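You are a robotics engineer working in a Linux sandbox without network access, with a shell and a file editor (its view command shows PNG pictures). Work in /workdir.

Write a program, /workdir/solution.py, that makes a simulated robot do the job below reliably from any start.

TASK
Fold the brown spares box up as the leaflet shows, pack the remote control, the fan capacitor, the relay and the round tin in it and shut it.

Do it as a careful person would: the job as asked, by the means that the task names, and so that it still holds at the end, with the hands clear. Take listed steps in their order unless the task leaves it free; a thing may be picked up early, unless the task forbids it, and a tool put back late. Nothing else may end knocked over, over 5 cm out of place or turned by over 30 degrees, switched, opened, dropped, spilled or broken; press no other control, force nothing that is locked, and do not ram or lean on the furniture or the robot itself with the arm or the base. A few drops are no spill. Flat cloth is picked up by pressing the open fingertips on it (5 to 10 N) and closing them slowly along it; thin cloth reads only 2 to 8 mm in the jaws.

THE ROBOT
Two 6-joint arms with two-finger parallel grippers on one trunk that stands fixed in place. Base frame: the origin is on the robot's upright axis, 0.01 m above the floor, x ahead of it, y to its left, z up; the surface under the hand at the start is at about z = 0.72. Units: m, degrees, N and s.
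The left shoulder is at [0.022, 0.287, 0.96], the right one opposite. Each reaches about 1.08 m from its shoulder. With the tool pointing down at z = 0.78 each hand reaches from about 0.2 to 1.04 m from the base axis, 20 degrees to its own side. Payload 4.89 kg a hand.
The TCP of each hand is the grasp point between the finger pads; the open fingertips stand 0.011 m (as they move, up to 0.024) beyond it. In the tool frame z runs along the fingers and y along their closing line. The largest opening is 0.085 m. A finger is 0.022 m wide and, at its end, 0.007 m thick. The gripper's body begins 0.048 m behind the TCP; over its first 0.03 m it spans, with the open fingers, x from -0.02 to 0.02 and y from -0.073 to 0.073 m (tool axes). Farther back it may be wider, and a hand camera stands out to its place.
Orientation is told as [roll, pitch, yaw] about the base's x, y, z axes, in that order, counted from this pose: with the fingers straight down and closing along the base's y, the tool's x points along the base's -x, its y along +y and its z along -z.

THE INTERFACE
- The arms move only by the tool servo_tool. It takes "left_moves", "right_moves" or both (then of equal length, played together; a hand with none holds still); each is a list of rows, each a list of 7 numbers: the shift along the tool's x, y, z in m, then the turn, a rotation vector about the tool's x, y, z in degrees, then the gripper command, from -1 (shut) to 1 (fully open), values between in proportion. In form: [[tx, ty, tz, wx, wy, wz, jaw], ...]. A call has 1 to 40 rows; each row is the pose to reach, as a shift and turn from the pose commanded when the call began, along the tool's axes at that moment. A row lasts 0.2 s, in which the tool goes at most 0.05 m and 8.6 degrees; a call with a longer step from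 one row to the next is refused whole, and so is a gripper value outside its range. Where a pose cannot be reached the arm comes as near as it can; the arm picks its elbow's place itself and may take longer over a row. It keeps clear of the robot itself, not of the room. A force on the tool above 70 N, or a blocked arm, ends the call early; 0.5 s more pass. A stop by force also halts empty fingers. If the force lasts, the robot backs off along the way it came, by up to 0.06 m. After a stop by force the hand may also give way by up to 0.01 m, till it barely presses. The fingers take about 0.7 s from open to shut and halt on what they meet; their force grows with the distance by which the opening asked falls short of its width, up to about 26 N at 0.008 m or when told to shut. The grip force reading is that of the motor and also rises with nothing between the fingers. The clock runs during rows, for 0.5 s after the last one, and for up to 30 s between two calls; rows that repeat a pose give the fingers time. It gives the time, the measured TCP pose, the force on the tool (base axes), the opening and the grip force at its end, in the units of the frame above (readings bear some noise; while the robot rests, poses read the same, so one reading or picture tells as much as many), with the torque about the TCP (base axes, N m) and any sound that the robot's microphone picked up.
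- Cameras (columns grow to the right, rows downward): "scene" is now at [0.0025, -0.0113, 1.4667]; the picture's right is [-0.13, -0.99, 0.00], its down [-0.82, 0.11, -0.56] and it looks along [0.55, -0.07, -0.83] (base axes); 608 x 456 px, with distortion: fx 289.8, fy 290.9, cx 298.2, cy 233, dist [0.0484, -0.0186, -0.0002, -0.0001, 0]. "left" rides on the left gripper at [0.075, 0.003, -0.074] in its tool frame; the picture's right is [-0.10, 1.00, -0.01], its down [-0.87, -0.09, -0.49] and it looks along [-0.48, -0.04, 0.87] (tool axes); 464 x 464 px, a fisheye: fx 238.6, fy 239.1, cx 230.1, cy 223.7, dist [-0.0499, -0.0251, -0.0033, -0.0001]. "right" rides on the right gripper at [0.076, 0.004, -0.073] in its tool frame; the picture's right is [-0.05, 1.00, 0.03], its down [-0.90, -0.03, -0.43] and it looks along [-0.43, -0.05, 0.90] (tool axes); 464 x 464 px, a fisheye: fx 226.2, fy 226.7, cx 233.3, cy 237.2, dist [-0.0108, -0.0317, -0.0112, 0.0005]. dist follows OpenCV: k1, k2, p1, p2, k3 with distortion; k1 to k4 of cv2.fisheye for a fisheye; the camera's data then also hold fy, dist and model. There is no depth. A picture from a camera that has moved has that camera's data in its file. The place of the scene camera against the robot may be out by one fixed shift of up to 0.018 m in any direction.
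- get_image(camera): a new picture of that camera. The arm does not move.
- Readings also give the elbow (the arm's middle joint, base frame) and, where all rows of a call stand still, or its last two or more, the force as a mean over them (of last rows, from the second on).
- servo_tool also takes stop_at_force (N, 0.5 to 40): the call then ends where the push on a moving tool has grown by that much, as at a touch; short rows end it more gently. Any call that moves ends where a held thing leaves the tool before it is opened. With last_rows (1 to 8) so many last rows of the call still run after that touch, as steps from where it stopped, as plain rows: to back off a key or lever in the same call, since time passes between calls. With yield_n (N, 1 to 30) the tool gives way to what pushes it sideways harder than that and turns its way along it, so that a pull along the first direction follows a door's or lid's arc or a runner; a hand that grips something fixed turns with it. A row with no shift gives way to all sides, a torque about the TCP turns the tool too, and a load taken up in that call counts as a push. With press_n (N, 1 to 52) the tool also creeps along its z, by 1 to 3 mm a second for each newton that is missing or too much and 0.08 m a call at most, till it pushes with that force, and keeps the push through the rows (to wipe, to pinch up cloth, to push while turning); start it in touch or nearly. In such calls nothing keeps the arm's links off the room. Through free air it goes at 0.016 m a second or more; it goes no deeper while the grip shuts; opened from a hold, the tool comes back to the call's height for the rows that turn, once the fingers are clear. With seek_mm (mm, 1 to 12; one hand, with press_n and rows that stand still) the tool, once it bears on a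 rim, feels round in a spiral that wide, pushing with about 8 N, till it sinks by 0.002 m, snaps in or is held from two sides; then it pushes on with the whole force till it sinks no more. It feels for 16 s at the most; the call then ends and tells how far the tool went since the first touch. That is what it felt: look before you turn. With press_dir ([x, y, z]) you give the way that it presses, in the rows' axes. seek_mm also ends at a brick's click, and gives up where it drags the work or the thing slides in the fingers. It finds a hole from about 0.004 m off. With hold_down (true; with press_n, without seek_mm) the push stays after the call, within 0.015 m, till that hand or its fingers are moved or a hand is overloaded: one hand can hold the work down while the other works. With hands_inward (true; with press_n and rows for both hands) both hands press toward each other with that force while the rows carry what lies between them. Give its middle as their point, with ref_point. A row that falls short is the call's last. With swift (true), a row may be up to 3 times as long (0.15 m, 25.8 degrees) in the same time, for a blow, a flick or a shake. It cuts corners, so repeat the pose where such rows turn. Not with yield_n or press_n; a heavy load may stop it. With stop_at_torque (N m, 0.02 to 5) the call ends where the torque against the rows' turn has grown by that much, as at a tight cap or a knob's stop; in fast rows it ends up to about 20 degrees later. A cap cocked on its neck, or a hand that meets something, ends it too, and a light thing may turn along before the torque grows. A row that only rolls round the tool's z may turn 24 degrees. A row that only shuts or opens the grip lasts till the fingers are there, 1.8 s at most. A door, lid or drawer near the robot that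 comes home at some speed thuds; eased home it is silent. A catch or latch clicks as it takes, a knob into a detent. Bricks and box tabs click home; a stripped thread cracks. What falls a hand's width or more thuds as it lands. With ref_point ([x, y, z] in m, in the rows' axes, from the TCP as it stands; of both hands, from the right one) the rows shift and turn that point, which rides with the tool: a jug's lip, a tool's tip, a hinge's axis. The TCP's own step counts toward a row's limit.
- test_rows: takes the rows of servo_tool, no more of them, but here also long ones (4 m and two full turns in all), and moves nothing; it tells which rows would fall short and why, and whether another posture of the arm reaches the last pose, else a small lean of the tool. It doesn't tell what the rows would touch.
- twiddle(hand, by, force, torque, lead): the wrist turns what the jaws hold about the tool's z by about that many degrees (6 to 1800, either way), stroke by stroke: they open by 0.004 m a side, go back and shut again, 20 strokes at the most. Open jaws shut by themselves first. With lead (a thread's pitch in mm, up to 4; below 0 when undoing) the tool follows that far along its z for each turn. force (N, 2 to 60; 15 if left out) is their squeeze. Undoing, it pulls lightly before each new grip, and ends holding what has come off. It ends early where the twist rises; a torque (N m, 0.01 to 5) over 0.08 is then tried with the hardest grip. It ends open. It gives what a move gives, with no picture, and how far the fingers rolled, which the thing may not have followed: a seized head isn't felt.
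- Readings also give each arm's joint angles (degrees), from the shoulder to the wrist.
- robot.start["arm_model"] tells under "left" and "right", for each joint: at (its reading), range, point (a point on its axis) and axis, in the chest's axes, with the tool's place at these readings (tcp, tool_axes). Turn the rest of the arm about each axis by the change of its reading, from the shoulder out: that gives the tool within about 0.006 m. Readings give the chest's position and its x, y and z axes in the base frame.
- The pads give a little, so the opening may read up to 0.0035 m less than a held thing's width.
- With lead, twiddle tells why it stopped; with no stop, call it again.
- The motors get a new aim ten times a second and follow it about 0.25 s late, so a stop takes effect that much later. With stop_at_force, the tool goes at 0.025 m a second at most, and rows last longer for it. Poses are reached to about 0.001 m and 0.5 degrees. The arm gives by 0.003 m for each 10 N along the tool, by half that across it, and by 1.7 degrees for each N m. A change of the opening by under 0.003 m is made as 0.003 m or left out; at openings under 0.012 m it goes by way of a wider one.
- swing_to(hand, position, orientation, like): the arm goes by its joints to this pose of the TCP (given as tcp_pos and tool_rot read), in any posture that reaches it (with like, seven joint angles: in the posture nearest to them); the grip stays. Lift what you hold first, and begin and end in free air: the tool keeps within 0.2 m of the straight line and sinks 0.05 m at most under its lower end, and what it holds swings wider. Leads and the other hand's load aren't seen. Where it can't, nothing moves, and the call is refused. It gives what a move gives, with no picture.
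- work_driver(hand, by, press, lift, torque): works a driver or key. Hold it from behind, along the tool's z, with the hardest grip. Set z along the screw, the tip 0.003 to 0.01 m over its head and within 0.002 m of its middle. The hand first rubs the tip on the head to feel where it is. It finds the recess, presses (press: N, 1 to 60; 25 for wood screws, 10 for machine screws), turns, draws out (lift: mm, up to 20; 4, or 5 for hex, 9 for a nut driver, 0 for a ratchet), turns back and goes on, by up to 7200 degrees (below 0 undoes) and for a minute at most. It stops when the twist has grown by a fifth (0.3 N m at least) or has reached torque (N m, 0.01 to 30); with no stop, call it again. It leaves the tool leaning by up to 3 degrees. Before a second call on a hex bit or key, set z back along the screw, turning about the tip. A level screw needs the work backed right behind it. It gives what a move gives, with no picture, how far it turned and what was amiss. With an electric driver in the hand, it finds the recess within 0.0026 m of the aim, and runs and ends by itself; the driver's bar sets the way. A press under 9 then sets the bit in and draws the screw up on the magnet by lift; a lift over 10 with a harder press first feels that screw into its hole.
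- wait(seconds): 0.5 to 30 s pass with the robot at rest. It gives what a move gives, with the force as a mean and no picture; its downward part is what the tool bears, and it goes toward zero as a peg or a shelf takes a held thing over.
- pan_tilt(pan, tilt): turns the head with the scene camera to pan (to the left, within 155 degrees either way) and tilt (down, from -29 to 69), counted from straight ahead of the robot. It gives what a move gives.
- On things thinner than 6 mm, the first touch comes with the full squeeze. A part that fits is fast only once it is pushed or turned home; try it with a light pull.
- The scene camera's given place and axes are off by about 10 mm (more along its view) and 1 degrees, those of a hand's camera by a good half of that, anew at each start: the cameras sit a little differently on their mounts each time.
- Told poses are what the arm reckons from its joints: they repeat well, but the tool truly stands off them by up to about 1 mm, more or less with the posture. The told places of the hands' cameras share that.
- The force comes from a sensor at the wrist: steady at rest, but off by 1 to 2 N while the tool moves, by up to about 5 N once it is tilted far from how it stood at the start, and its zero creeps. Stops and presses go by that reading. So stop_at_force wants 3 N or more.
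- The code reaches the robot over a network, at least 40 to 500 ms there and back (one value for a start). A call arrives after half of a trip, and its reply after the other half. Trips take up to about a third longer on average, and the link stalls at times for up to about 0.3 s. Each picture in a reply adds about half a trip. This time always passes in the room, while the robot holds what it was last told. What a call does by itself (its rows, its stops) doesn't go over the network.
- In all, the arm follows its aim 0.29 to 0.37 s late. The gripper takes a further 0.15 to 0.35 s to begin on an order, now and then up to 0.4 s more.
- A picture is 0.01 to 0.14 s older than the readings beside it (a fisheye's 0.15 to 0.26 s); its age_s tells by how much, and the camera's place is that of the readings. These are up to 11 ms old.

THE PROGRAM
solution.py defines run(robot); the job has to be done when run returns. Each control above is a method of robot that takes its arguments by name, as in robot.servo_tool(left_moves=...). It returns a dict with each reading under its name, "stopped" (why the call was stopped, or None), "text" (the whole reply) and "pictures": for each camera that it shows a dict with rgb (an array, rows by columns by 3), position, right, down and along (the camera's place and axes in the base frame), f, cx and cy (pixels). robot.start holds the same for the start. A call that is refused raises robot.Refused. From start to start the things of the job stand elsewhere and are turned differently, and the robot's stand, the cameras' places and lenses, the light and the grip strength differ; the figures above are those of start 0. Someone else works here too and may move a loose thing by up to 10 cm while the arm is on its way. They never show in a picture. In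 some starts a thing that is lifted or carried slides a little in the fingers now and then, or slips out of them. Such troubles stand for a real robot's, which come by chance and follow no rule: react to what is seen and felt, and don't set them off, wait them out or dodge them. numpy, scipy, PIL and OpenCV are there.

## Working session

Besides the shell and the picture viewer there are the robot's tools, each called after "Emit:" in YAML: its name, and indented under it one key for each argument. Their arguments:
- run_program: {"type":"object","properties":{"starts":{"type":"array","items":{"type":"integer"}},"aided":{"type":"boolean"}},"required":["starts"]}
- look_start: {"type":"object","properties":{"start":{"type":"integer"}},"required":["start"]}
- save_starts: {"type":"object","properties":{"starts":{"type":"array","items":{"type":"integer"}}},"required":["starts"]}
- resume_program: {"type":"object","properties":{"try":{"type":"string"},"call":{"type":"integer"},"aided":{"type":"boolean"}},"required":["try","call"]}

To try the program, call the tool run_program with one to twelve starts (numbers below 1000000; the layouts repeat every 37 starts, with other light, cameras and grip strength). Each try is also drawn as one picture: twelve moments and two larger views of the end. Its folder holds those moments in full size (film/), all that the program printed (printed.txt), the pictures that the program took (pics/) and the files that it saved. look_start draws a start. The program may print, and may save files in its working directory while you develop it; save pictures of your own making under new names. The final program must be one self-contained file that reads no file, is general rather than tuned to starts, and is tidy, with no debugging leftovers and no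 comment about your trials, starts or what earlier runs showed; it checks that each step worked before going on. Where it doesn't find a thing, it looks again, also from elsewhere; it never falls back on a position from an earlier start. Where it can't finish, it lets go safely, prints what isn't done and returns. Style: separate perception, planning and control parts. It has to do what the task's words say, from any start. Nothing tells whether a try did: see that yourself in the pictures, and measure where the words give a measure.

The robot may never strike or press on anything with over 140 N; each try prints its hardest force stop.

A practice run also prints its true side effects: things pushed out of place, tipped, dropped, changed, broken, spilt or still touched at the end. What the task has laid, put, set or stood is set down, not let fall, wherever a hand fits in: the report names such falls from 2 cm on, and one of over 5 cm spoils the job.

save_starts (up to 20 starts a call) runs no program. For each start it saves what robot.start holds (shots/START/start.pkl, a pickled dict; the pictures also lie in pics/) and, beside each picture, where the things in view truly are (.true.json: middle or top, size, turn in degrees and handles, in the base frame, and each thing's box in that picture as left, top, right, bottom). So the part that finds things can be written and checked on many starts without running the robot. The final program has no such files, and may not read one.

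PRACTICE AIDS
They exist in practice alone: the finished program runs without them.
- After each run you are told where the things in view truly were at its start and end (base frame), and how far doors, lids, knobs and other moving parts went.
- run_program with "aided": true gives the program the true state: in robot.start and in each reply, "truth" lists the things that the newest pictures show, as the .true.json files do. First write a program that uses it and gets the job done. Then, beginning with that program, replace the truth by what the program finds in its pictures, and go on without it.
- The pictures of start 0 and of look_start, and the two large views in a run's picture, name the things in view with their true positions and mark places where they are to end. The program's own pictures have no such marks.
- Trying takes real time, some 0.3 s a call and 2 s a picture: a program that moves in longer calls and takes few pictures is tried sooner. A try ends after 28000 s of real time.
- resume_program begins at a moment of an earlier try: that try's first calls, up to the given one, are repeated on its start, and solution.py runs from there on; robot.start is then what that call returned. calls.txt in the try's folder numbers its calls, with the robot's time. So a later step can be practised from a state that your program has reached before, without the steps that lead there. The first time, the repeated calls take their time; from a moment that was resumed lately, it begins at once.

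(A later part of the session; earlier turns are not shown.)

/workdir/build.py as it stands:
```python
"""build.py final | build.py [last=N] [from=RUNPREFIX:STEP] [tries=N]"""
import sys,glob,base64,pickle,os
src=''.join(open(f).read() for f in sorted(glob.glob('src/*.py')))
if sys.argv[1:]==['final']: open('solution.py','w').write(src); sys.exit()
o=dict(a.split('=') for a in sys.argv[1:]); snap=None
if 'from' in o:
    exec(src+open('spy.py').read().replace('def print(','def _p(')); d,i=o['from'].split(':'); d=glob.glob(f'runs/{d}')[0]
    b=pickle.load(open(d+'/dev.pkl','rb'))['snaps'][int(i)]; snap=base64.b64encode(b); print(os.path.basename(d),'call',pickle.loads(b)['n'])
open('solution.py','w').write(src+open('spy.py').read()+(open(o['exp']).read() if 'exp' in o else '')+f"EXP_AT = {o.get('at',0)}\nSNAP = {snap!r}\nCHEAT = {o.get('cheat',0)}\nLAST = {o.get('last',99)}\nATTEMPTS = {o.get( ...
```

```bash
cd /workdir && cat src/3_strokes.py; ./L 062_start135 1 1
```

```text
# ======================================================================================
# Planning: strokes, as lists of moves of one hand in the box frame
# ======================================================================================

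SKIM_HEIGHT, GRASP_HEIGHT = 0.7, 9.0
WALL_MIDDLE, WALL_FRONT, WALL_TOP = -68.2, -73.0, 56.4
UPPER_EDGE = (FINGER_HALF_WIDTH, 0)
ALONG_LID = axes(0, 90, 90)


class Move(NamedTuple):
    """Poses to pass at a speed (mm/s), a pause after them, and the crease angles by then.

    A move that gauges ends pressed on flat card; the height felt there corrects the moves after it.
    """
    poses: list
    speed: float = 60.0
    dwell: float = 0.0
    folds: dict = {}
    gauges: bool = False


def lowest(pose):
    """The height of the lowest corner of the fingertips."""
    pads = placed(hand_balls(round(pose.w))[0], pose)
    return (pads[:, 2] - pads[:, 3]).min()


def standing(x, y, z, R, opening=0):
    """The hand with its fingertips over a place and their lowest corner at a height."""
    pose = tip_at((x, y, 0), R, opening)
    return pose.shifted(z=z - lowest(pose))


def gauging(x, y, R):
    """Feel the card's height, so that the fingertips can then skim the table without dragging on it."""
    above = standing(x, y, CARD + 7, R)
    return [Move([above]), Move([standing(x, y, CARD - 3.5, R)], 25, 0.5, gauges=True), Move([above])]


def touching(box, name, spot, R):
    """The shut hand on a panel's outer face, with its fingertips over a spot of the panel."""
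    panel = box.panel(name)
    pads = placed(hand_balls(0)[0], tip_at((*spot, 0), panel.R.T @ R))
    over = (pads[:, :2] @ EDGE_LINES[name][:, :2].T + EDGE_LINES[name][:, 2]).max(1) < pads[:, 3]
    return tip_at(panel((*spot, -pads[over, 2:].sum(1).max())), R)


def base_hold(y, R):
    return [Move([standing(0, y, CARD + 4, R)])]


def wall_grip(R, x=0.0, y=WALL_MIDDLE):
    pose = standing(x, y, CARD + 4, R, 9)
    return [Move([pose.jaws(30)]), Move([pose.jaws(0)])]


LOW_HOLDS = {hand: [base_hold(-45 * sign, axes(sign * (roll - toward), lean, -sign * toward))
                    for lean in (50, 40) for toward in (90, 110, 70, 55) for roll in (0, 25, 50, -50)]
             for hand, sign in SIGN.items()}
BACK_HOLDS = [base_hold(45, axes(yaw, lean, toward))
              for lean in (25, 35, 12) for toward in (150, 120, 90, 60) for yaw in (-30, -90, 30)]
WALL_GRIPS = [wall_grip(axes(yaw, lean, 180)) for lean in (0, 15, -15, 30) for yaw in (180, 0)]
SIDE_GRIPS = {f"{side}_side": [wall_grip(axes(yaw, lean, 90), sign * HALF_WIDTH, 0)
                               for lean in (0, 25, -25) for yaw in (90, -90)] for side, sign in SIGN.items()}


def grips(box):
    """The ways to take the box by a wall that stands."""
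    sides = [grip for name, options in SIDE_GRIPS.items() if box[name] > 75 for grip in options]
    return WALL_GRIPS + sides if box.locked else sides


def side_strokes(box, side, hand):
    """Lift a side by friction on its edge, a little further each time, then push it far over so that it stays up."""
    name, sign = f"{side}_side", SIGN[side]
    ears = dict.fromkeys((f"{side}_front_ear", f"{side}_back_ear"), -12)

    def at(radius, height):
        pose = tip_at((sign * (HALF_WIDTH + radius), y, 0), R, spot=(sign * FINGER_HALF_WIDTH, 0))
        return pose.shifted(z=height - lowest(pose))

    def lift(start, end, height):
        edge = WALL * cos(start)
        arc = [at(radius * cos(a), height + radius * (sin(a) - sin(start)))
               for a in steps(start, end, 3.8) for radius in [WALL - np.interp(a, (0, 8, 26, 40), (6, 10, 10, 7))]]
        return [Move([at(edge + 7, 12), at(edge + 6, 4)], 40),
                Move([at(edge + 3, height), at(edge - 6, height)], 10, folds={name: start}),
                Move(arc, folds={name: end})]

    def push(angles):
        return [touching(box.changed(**{name: a}), name, (sign * 138, y), R) for a in angles]

    for along, y, across in itertools.product((0, 8), SIGN[hand] * np.array([-10, -30, 10]), (0, 4, 8)):
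        R = turn(X, SIGN[hand] * along) @ axes(0, sign * across, 180)
        if box[name] > 50:
            moves = [Move(push(steps(box[name] - 25, 70, 10)) or push([65]))]
        elif box[name] > 6:
            moves = lift(box[name], 60, 2.5)
        else:
            moves = gauging(sign * 125, y, R) + [move for end in (20, 26, 60) for move in lift(0, end, SKIM_HEIGHT)]
        yield moves + [Move(push(steps(70, 150, 10)), 50, 10, {name: 150}),
                       Move(push(steps(150, 70, 10)), folds={name: 85, **ears})]


def ear_strokes(box, name):
    """Push an ear far round its upright crease, so that it stays square."""
    front = "front" in name
    spot = (SIGN[name.split("_")[0]] * (110 if front else 126), -108 if front else 110)
    if front:
        styles = [axes(-90 + roll, lean, -90) for lean in (25, 35, 45) for roll in (0, 15, 30)]
    else:
        styles = [axes(yaw, lean, toward) for lean in (15, 30) for toward in (100, 130, 70) for yaw in (-90, 90)]

    def push(angles):
        return [touching(box.changed(**{name: a}), name, spot, R) for a in angles]

    start, end = box[name] - 18, 148 if front else 155
    for R in styles:
        yield [Move(push([start])), Move(push(steps(start, end, 10)), 50, 4, {name: end}),
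               Move(push(steps(end, 65, 10)), folds={name: 90})]


def tipping_strokes(box):
    """Take the box by a front ear and tip it forward, so that the table bends the front panels up."""
    crease = np.array([0, -HALF_DEPTH, CARD / 2])
    for lean, side, flip in itertools.product((0, 15, 30), (RIGHT, LEFT), (0, 180)):
        sign, ear = SIGN[side], box.panel(f"{side}_front_ear")
        R = turn(Z, -sign * (90 + lean)) @ ALONG_LID @ turn(Z, flip)
        pose = ear(tip_at((sign * (HALF_WIDTH + 12), -SIDE_END - 30, CARD / 2), R))
        arc = [Frame.about(crease, X, angle)(pose) for angle in range(0, 46, 3)]
        yield [Move([pose.jaws(30)]), Move([pose]), Move(arc, dwell=1), Move(arc[::-1], folds={"front_wall": 20}),
               Move([pose.jaws(30)])]


def front_wall_strokes():
    """Get the fingers under the front panels and push the wall upright."""
    def at(radius, angle):
        place = (x, -HALF_DEPTH - radius * cos(angle), radius * sin(angle) - CARD / 2)
        return tip_at(place, axes(yaw, 45, -90), spot=UPPER_EDGE)

    for yaw, x in itertools.product((-90, -80), (0, -20)):
        yield [Move([at(135, 10), at(100, 13)]), Move([at(96, 22), at(88, 30)], 25),
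               Move([at(86, a) for a in steps(30, 65, 5)], folds={"front_wall": 65}),
               Move([at(65, 70), at(45, 75), at(41.5, 88), at(41.5, 90.7)], 30, 4, {"front_wall": 90}),
               Move([at(70, 30), at(110, 22)], 40, folds={"front_wall": 50})]


def roll_strokes(yaw):
    """One finger stands the front wall up, the other rolls its top over and the inner wall down."""
    def at(wall, rolled, lean, slack=0):
        inner = Box(front_wall=wall, wall_top=min(rolled, 90), inner_wall=max(0, rolled - 90)).panel("inner_wall")
        across, outward = np.array([0, cos(lean), sin(lean)]), -inner.R[:, 2]
        finger = inner((0, -INNER_START - 35, 0)) + outward * max(0, -FINGER_THICKNESS * outward @ across)
        opening = min(wall - 15, 58) if rolled < 80 else (finger[1] - WALL_FRONT) / across[1] + slack
        return tip_at(finger - across * opening / 2, axes(yaw, lean, -90), opening)

    def slanted(poses):
        lift = FINGER_HALF_WIDTH * abs(sin(slant))
        return [tip_at(pose.backed(lift).tip, pose.R @ turn(Y, -slant * cos(yaw)), pose.w) for pose in poses]

    paths = [[at(a, 0, 60 - a / 3) for a in range(45, 91, 5)]]
    paths += [[at(90, a + more, 30, 4) for more in (10, 20, 30)] for a in (0, 30, 60)]
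    paths += [[at(90, a + more, np.interp(a + more, (110, 170), (30, 0))) for more in (5, 10, 15)]
              for a in range(90, 150, 15)]
    for slant in (0, 12, -12, 24):
        yield [Move(slanted([at(45, 0, 45).shifted(y=-30)])), *(Move(slanted(path), 100, folds=ROLLED) for path in paths)]


ROLLED = dict.fromkeys(("left_side", "right_side", "left_front_ear", "right_front_ear", "front_wall", "wall_top",
                        "inner_wall"), 89.6)


def tab_stroke(yaw, lean):
    """Squeeze the rolled wall at its foot; then loosen and squeeze it, so that its tabs find their slots."""
    def at(height, opening):
        return tip_at((0, WALL_FRONT + max(opening, 9.7) / 2, height), axes(yaw, lean, 180), opening)

    return [Move([at(23, 26), at(12, 28)], 25, folds=ROLLED), Move([at(12, w) for w in (24, 20, 15, 10, 0)], 10),
            *(Move([at(12, 9).jaws(opening)]) for opening in (14, 0, 14))]


def top_holds(yaw):
    """Fingertips across the top of the rolled wall, by choice on the side away from the other hand's camera."""
    return [[Move([standing(sign * x, -65.5, WALL_TOP + 7, axes(90 - sign * aside + roll, lean, 90 - sign * aside))],
                  folds=ROLLED)]
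            for sign in (cos(yaw), -cos(yaw)) for aside in (90, 70, 50, 30, 10) for lean in (35, 25) for x in (65, 78)
            for roll in (90, -90, 0)]


def back_wall_strokes(box):
    """Get under the flap of the tipped box, and swing it with lid and back wall up past upright."""
    def at(angle):
        return touching(box.changed(back_wall=angle), "flap", spot, R)

    for (toward, spot), roll in itertools.product(((165, (-66, 276)), (135, (-64, 288)), (100, (-50, 290))),
                                                  (35, 90, -35, -90)):
        R = axes(toward + roll, 52, toward)
        under = at(0).shifted(z=12.5 - at(0).tip[2])
        yield [Move([under.shifted(45 * cos(toward), 45 * sin(toward))]), Move([under], 50, folds={"back_wall": 15}),
               Move([at(a) for a in steps(10, 98, 4)], 75, 5, {"back_wall": 98}),
               Move([at(a) for a in steps(98, 36, 5)], 100, folds={"back_wall": 42}),
               Move([at(36).shifted(50 * cos(toward), 50 * sin(toward))], folds={"back_wall": 42})]


def pinch_stroke(box, name, spot, R, end, dwell):
    """Take a panel by its faces, turn it about its crease and bring it back to where it will rest."""
    def at(angle, back, opening):
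        return box.changed(**{name: angle}).panel(name)(tip_at((*spot, CARD / 2), R, opening).backed(back))

    start, rest = box[name], 0.56 * end
    return [Move([at(start, 55, 30)]), Move([at(start, 0, 30), at(start, 0, 12)]), Move([at(start, 0, 12).jaws(0)]),
            Move([at(a, 0, 0) for a in steps(start, end, 6)], dwell=dwell, folds={name: end}),
            Move([at(a, 0, 0) for a in steps(end, rest, 7)], folds={name: rest}),
            Move([at(rest, 0, 0).jaws(25)]), Move([at(rest, 55, 25)])]


def wing_strokes(box, side):
    spot = (SIGN[side] * 123, LID_START + 93)
    return [pinch_stroke(box, f"{side}_wing", spot, turn(Z, -SIGN[side] * aside) @ ALONG_LID @ turn(Z, flip), 110, 0.5)
            for aside in (0, 20, 40) for flip in (0, 180)]


def wing_squeezes(box, side):
    """With one finger behind the lid, plough a half folded wing nearly flat, so that it stays square."""
    name, sign = f"{side}_wing", SIGN[side]

    def at(inward, above, below, back=0):
        R = turn(Z, -sign * np.interp(inward, (-25, 35), (5, 34))) @ ALONG_LID
        opening = above + CARD / 2 + below
        place = (sign * (WING_START - inward), LID_START + 96 + back, opening / 2 - below)
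        pose = tip_at(place, R, opening, (sign * FINGER_HALF_WIDTH, 0))
        return box.panel("lid")(pose._replace(R=R @ turn(Z, flip)))

    for flip in (0, 180):
        plough = [at(-20, 23, 6), at(-9, 29, 6), at(0, 32, 6), at(12, 31, 4)]
        yield [Move([at(-38, 21, 6, 40), at(-38, 21, 6)]), Move(plough, 25, folds={name: 112}),
               Move([at(22, 27, 2), at(29, 20, 0)], 25, folds={name: 146}),
               Move([at(34, 11, 0)], 25, 6, {name: 162}),
               Move([at(30, 40, 3), at(-20, 42, 4), at(-20, 42, 4, 40)], 50, folds={name: 92})]


def flap_strokes(box):
    return [pinch_stroke(box, "flap", (x, LID_END + 28), turn(Z, aside) @ ALONG_LID @ turn(Z, flip), 112, 3)
            for aside, x in ((45, -10), (30, -10), (60, -10), (-30, 10), (-45, 10)) for flip in (0, 180)]


def lid_strokes(box):
    """Push the lid up and over; then one finger backs the back wall while the other presses it down."""
    def behind(wall, lid, along, lean, clear=0):
        opening = np.interp(wall, (55, 90), (20, 80))
        place = box.changed(back_wall=wall, lid=lid).panel("lid")((0, LID_START + along, -clear))
        edge = opening / 2 + (FINGER_THICKNESS if lean < 180 - wall - lid else 0)
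        return flipped(tip_at(place, axes(0, lean, 90), opening, (0, -edge)))

    def astride(lid, along=72):
        place = box.changed(back_wall=90, lid=lid).panel("lid")((0, LID_START + along, 0))
        return flipped(tip_at(place, axes(0, np.degrees(np.arccos((72 - place[1]) / 80)), 90), 80, (0, -40)))

    def flipped(pose):
        return pose._replace(R=pose.R @ turn(Z, flip))

    start = box["back_wall"]
    for lean, flip in itertools.product((78, 60), (0, 180)):
        rise = [behind(start + (90 - start) * f, 14.4 * f, 115 - 34 * f, lean + (70 - lean) * f)
                for f in np.linspace(0, 1, 13)]
        over = [behind(90, a, np.interp(a, (15, 40), (81, 72)), np.interp(a, (15, 65), (70, 32)))
                for a in range(20, 61, 5)]
        yield [Move([behind(start, 0, 115, lean, 20).shifted(y=45), behind(start, 0, 115, lean, 20)]),
               Move(rise, 75, folds={"back_wall": 90, "lid": 15}), Move(over + [astride(65), astride(69)], 40, folds={"lid": 69}),
               Move([astride(a) for a in (71, 74, 77, 80)], 10, folds={"lid": 80}),
               Move([astride(a, 70) for a in (84, 87)], 15, folds={"lid": 87, "flap": 90}),
               Move([astride(a, 70) for a in range(88, 93)], 5, 0.5, {"lid": 92}),
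               Move([astride(92, 70).shifted(y=12, z=40)], 50)]


def tuck_strokes(box):
    """Stand before the box while its lid is pushed over, then push the flap in behind the front wall."""
    def at(place):
        return tip_at(place, axes(-90, 45, -90), 70, UPPER_EDGE)

    def on_flap(lid, flap, along):
        return at(box.changed(back_wall=90, lid=lid, flap=flap).panel("flap")((0, LID_END + along, 0)))

    before, stop = at((0, WALL_FRONT - 32, 45)), at((0, WALL_FRONT - 0.5, 45))
    tuck = [on_flap(69, 119, 21), on_flap(71, 116, 20), on_flap(73, 112, 19), on_flap(75, 108, 17)]
    return [[Move([before, stop], 25), Move([before, before.shifted(z=65), on_flap(67, 35, 24)]),
             Move([on_flap(67, a, 22) for a in range(50, 121, 10)], 25), Move(tuck, 10),
             Move([tuck[-1].shifted(y=-35), before], 50)]]


def grasps(name, items, box):
    """Ways to take an item from above: the room that the fingers have, the pose there and the pose in the box."""
    kind, item = ITEMS[name], items[name]
    turns, offsets = range(0, 180, 15 if kind.round else 90), (0, 13, -13) if item.size[1] > MAX_OPENING else (0,)
    for yaw, offset, flip, play in itertools.product(turns, offsets, (0, 180), (12, 7)):
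        across_pins = yaw > 0 and not kind.round
        width = item.size[1] + 2 * kind.pins if across_pins else item.size[0]
        if width + play < MAX_OPENING:
            pick = item.frame(tip_at((0, offset, GRASP_HEIGHT - item.size[2] / 2), axes(yaw - 90 + flip), width))
            balls = placed(np.vstack(hand_balls(round(width + play))), pick)
            room = min(1 if across_pins else play / 2, box.clearance(balls),
                       *(item_clearance(other, items[other], balls) for other in items if other != name))
            for way in (1, -1):
                x, y = kind.slot
                put = tip_at((x - way * offset, y, CARD + GRASP_HEIGHT), axes(90 - 90 * way + flip), width)
                yield room, pick.jaws(width + play), put


def item_clearance(name, item, balls):
    if ITEMS[name].round:
        return item._replace(size=item.size * Z).clearance(balls) - item.size[0] / 2
    return item.grown(Y * ITEMS[name].pins).clearance(balls)


def looking(eye, target):
    """The poses, rolled all round, in which a hand's camera sees a target from an eye."""
    for yaw in range(0, 360, 30):
        R = turn(swing(axes(yaw) @ CLEAR_SIGHT, unit(target - eye)), 1) @ axes(yaw)
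        yield Pose(eye - R @ CAMERA_PLACE, R, MAX_OPENING)
STEP 1 fold up the right side call=34 t=50/76
  35 R(-88.9 -159.2 186.7)w84.8F(0.8 3.2 -0.6) 
  36 R(-15.3 -64.8 97.1)F(1.8 3.5 -0.6) 
  37 R(-0.5 -45.2 80.0)F(1.9 3.8 -0.5) 
  38 R(-0.2 -45.0 16.7)F(2.3 3.7 -0.8) 
  39 R(-0.1 -45.0 16.8)F(1.9 3.7 -0.8) 
  40 R(-0.1 -44.7 10.9)F(1.8 2.1 11.5) press_n=12.0 
  41 R(-0.2 -45.1 10.9)F(1.0 -3.8 48.0) press_n=48 
  42 L(-115.0 318.6 259.2) 
  43 L(-110.5 169.8 185.8)w85.3 
 LOOK9 err(-0.0 0.7 0.3 0.1) 
  46 L(-110.5 169.8 185.8)w85.3 
  47 L(125.0 10.9 80.6) 
  48 L(124.8 11.7 10.3) 
  49 L(124.8 11.7 10.3) 
  50 L(124.7 11.4 2.6)F(-0.5 -0.9 4.2) 
  52 L(124.3 10.7 10.1) 
  53 L(166.4 11.3 3.9) 
  54 L(160.3 10.9 2.9)F(17.0 3.4 0.3) RS=2 
  55 L(148.5 9.6 16.1) 
  56 L(167.0 9.7 4.4) 
  57 L(160.1 8.9 1.9)F(13.3 1.1 0.4) 
  58 L(147.3 9.0 20.0) RS=0 moved(-1.6 0.4 0.7) 
  59 L(167.9 9.3 4.4) 
  60 L(160.1 8.8 2.6)F(12.6 1.4 0.1) 
  61 L(131.7 9.6 41.0) 
  62 L(65.3 10.0 28.5) 
  63 seconds=10 
  64 L(127.5 9.1 34.6) 
  65 L(127.0 8.7 81.0) 
  66 L(50.3 60.7 142.9)w85.3 
 LOOK10 err(-0.2 0.5 0.3 -0.3) RS=5/0 RFE=-11/0 RBE=-11/0 RS:5.4
  69 L(50.4 60.6 142.9)w85.3 
  70 L(81.5 -50.6 128.9)w85.3 
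  71 L(97.6 -102.8 124.2)w85.3 
 LOOK11 err(-0.4 -0.3 0.3 -0.3) RS=6/0 RFE=-10/0 RBE=-9/0 RS:5.5
  74 L(97.5 -102.7 124.2)w85.3 
  75 L(38.6 29.4 121.9)w85.3 
  76 L(6.2 104.0 125.6)w85.3 
 LOOK12 err(0.5 0.7 0.3 -0.3) RFE=-8/0 RBE=-8/0 RS:1.4
PRINT fold up the right side: the fold isn't seen to have stayed
  79 R(-0.1 -44.2 11.5)F(0.6 4.5 3.3) press_n=2 
  80 R(0.2 -44.6 24.9)F(2.1 4.2 -0.5) 
  81 L(5.8 104.4 125.9)w85.3 
  82 L(-114.6 317.2 267.8) 
  83 R(0.1 -44.9 79.2)F(2.4 4.0 -0.6) 
  84 R(-0.1 -43.4 79.2)F(2.2 3.2 -0.9) 
  85 R(-0.6 -44.2 16.6)F(2.3 3.6 0.1) 
  86 R(-0.5 -44.1 16.9)F(2.4 3.4 -0.2) 
  87 R(-0.3 -44.1 10.9)F(1.8 1.9 12.4) press_n=12.0 
  88 R(-0.1 -44.3 10.7)F(1.0 -4.1 47.5) press_n=48 
  89 L(-115.1 317.0 267.8) 
  90 L(-109.3 171.5 186.6)w85.3 
 LOOK13 err(0.3 1.2 0.3 0.1) RS=2/0 RFE=-6/0 RBE=-7/0
  93 L(-109.3 171.5 186.5)w85.3 
  94 L(125.4 10.7 81.0) 
  95 L(124.5 11.1 10.6) 
  96 L(124.5 11.2 10.5) 
  97 L(124.9 11.3 2.4)F(0.8 1.0 5.3) 
  99 L(124.5 10.9 9.4) 
  100 L(166.7 11.6 3.7) 
  101 L(160.2 11.2 2.2)F(16.4 1.7 -0.1) RS=2 
  102 L(156.3 10.4 20.0)F(21.0 4.3 3.9) RS=22 
  103 L(167.3 9.3 3.8) RS=6 
  104 L(159.7 9.4 1.8)F(13.1 1.0 0.6) 
  105 L(152.8 8.8 23.8)F(15.5 1.1 4.4) RS=32 
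  106 L(167.7 9.1 3.3) RS=12 
  107 L(159.3 9.0 1.4)F(9.6 1.1 1.0) 
  108 L(131.8 9.1 40.0) RS=64 
  109 L(68.7 9.2 31.4)F(11.6 0.2 5.1) RS=143 RFE=-17 RBE=-17 
  110 Fl(6.2 0.1 4.3) seconds=10 RS=146 RFE=-26 RBE=-26 moved(-0.8 1.5 0.5) 
  111 L(127.4 9.0 33.8) RS=86 RFE=-12 RBE=-12 
  112 L(126.9 8.6 80.4) 
  113 L(49.6 61.3 141.7)w84.8 
 LOOK14 err(-0.2 0.1 0.3 -0.3)  RS:86.2
 END True err(-0.2 0.1 0.3 -0.3) 
```

```bash
cd /workdir && TOL=14 python3 ev.py '061*' '062*' | tail -40; python3 build.py
```

```text
061_start1 33 [] (0.2 5.7 -0.1)
061_start1 39 [] (0.7 6.2 0.0)
061_start1 41 [] (0.9 5.9 -0.1)
061_start1 43 [] (0.8 6.2 -0.1)
061_start2 12 [] (-3.0 -3.0 -0.1)
061_start2 15 ['LFE'] (-2.7 -2.0 -0.1)
061_start2 16 [] (-1.8 -2.6 -0.1)
061_start2 40 [] (-3.0 0.2 -0.3)
061_start21 15 [] (-0.2 2.6 0.0)
061_start21 18 ['FW'] (1.9 2.9 -0.2)
061_start21 30 [] (2.6 -0.2 -0.1)
061_start21 36 [] (2.5 -0.3 0.0)
061_start26 44 ['LID'] (0.3 -6.6 0.5)
061_start3 43 ['LID'] (0.4 -3.3 0.3)
061_start5 29 ['FL'] (-0.0 1.3 -0.2) FL*=-3/63
061_start5 30 ['FL'] (0.6 1.4 0.0) FL*=-15/63
061_start6 22 ['LBE'] (-1.4 2.7 -0.2)
061_start7 26 ['LBE'] (-0.2 -0.0 0.1) LBE*=32/90
061_start7 27 ['LBE'] (0.0 1.4 0.1) LBE*=1/90
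061_start8 31 ['FL'] (-0.8 0.7 -0.1) FL*=-5/63
061_start9 22 ['RBE'] (2.7 -0.1 0.1)
061_start9 28 ['LW'] (2.1 -3.0 0.3)
061_start9 30 ['FL'] (-0.6 -1.2 -0.1) FL*=-9/62
061_start9 31 ['FL'] (1.7 -2.1 0.1) FL*=21/62
062_start123 14 ['RFE'] (2.7 -0.3 -0.7)
062_start123 18 ['FW'] (-0.1 1.9 1.4) FW*=-15/19
062_start125 14 ['RFE'] (3.3 -1.6 0.1)
062_start125 20 ['FW'] (2.8 0.4 0.3)
062_start125 21 ['FW'] (2.6 0.9 0.5) FW*=-15/50
062_start125 48 ['LID'] (1.9 -2.8 0.3)
062_start128 18 ['FW'] (0.4 3.4 -0.1) FW*=83/49
062_start128 19 ['FW'] (-0.6 1.6 -0.2) FW*=138/49
062_start130 45 ['LID'] (0.0 -3.7 0.3)
062_start131 14 ['LFE'] (-1.5 -1.0 -0.3) LFE*=-16/85
062_start131 15 ['LFE'] (-1.3 -0.5 -0.1) LFE*=-15/85
062_start134 21 ['RBE'] (2.5 2.1 0.1)
062_start136 24 ['BW'] None
062_start136 52 ['LID'] (2.1 -2.8 -0.3)
620 mean [0.28, 0.32, 0.01] sd [0.88, 1.14, 0.25]
BW30:0.2±0.0(3) FL60:-0.0±1.6(23) FW30:-0.8±0.8(23) FW60:0.1±0.9(23) FW90:-0.2±0.7(23) LBE90:0.4±1.7(22) LFE90:-0.1±1.4(28) LID90:-2.8±0.9(21) LS90:0.5±0.3(21) LW60:0.6±1.5(21) LW90:0.6±0.8(22) RBE90:0.8±1.0(21) RFE90:0.4±1.1(22) RS0:8.0±8.5(3) RS90:0.2±0.6(21) RW60:0.2±1.2(21) RW90:1.2±0.5(22)
```

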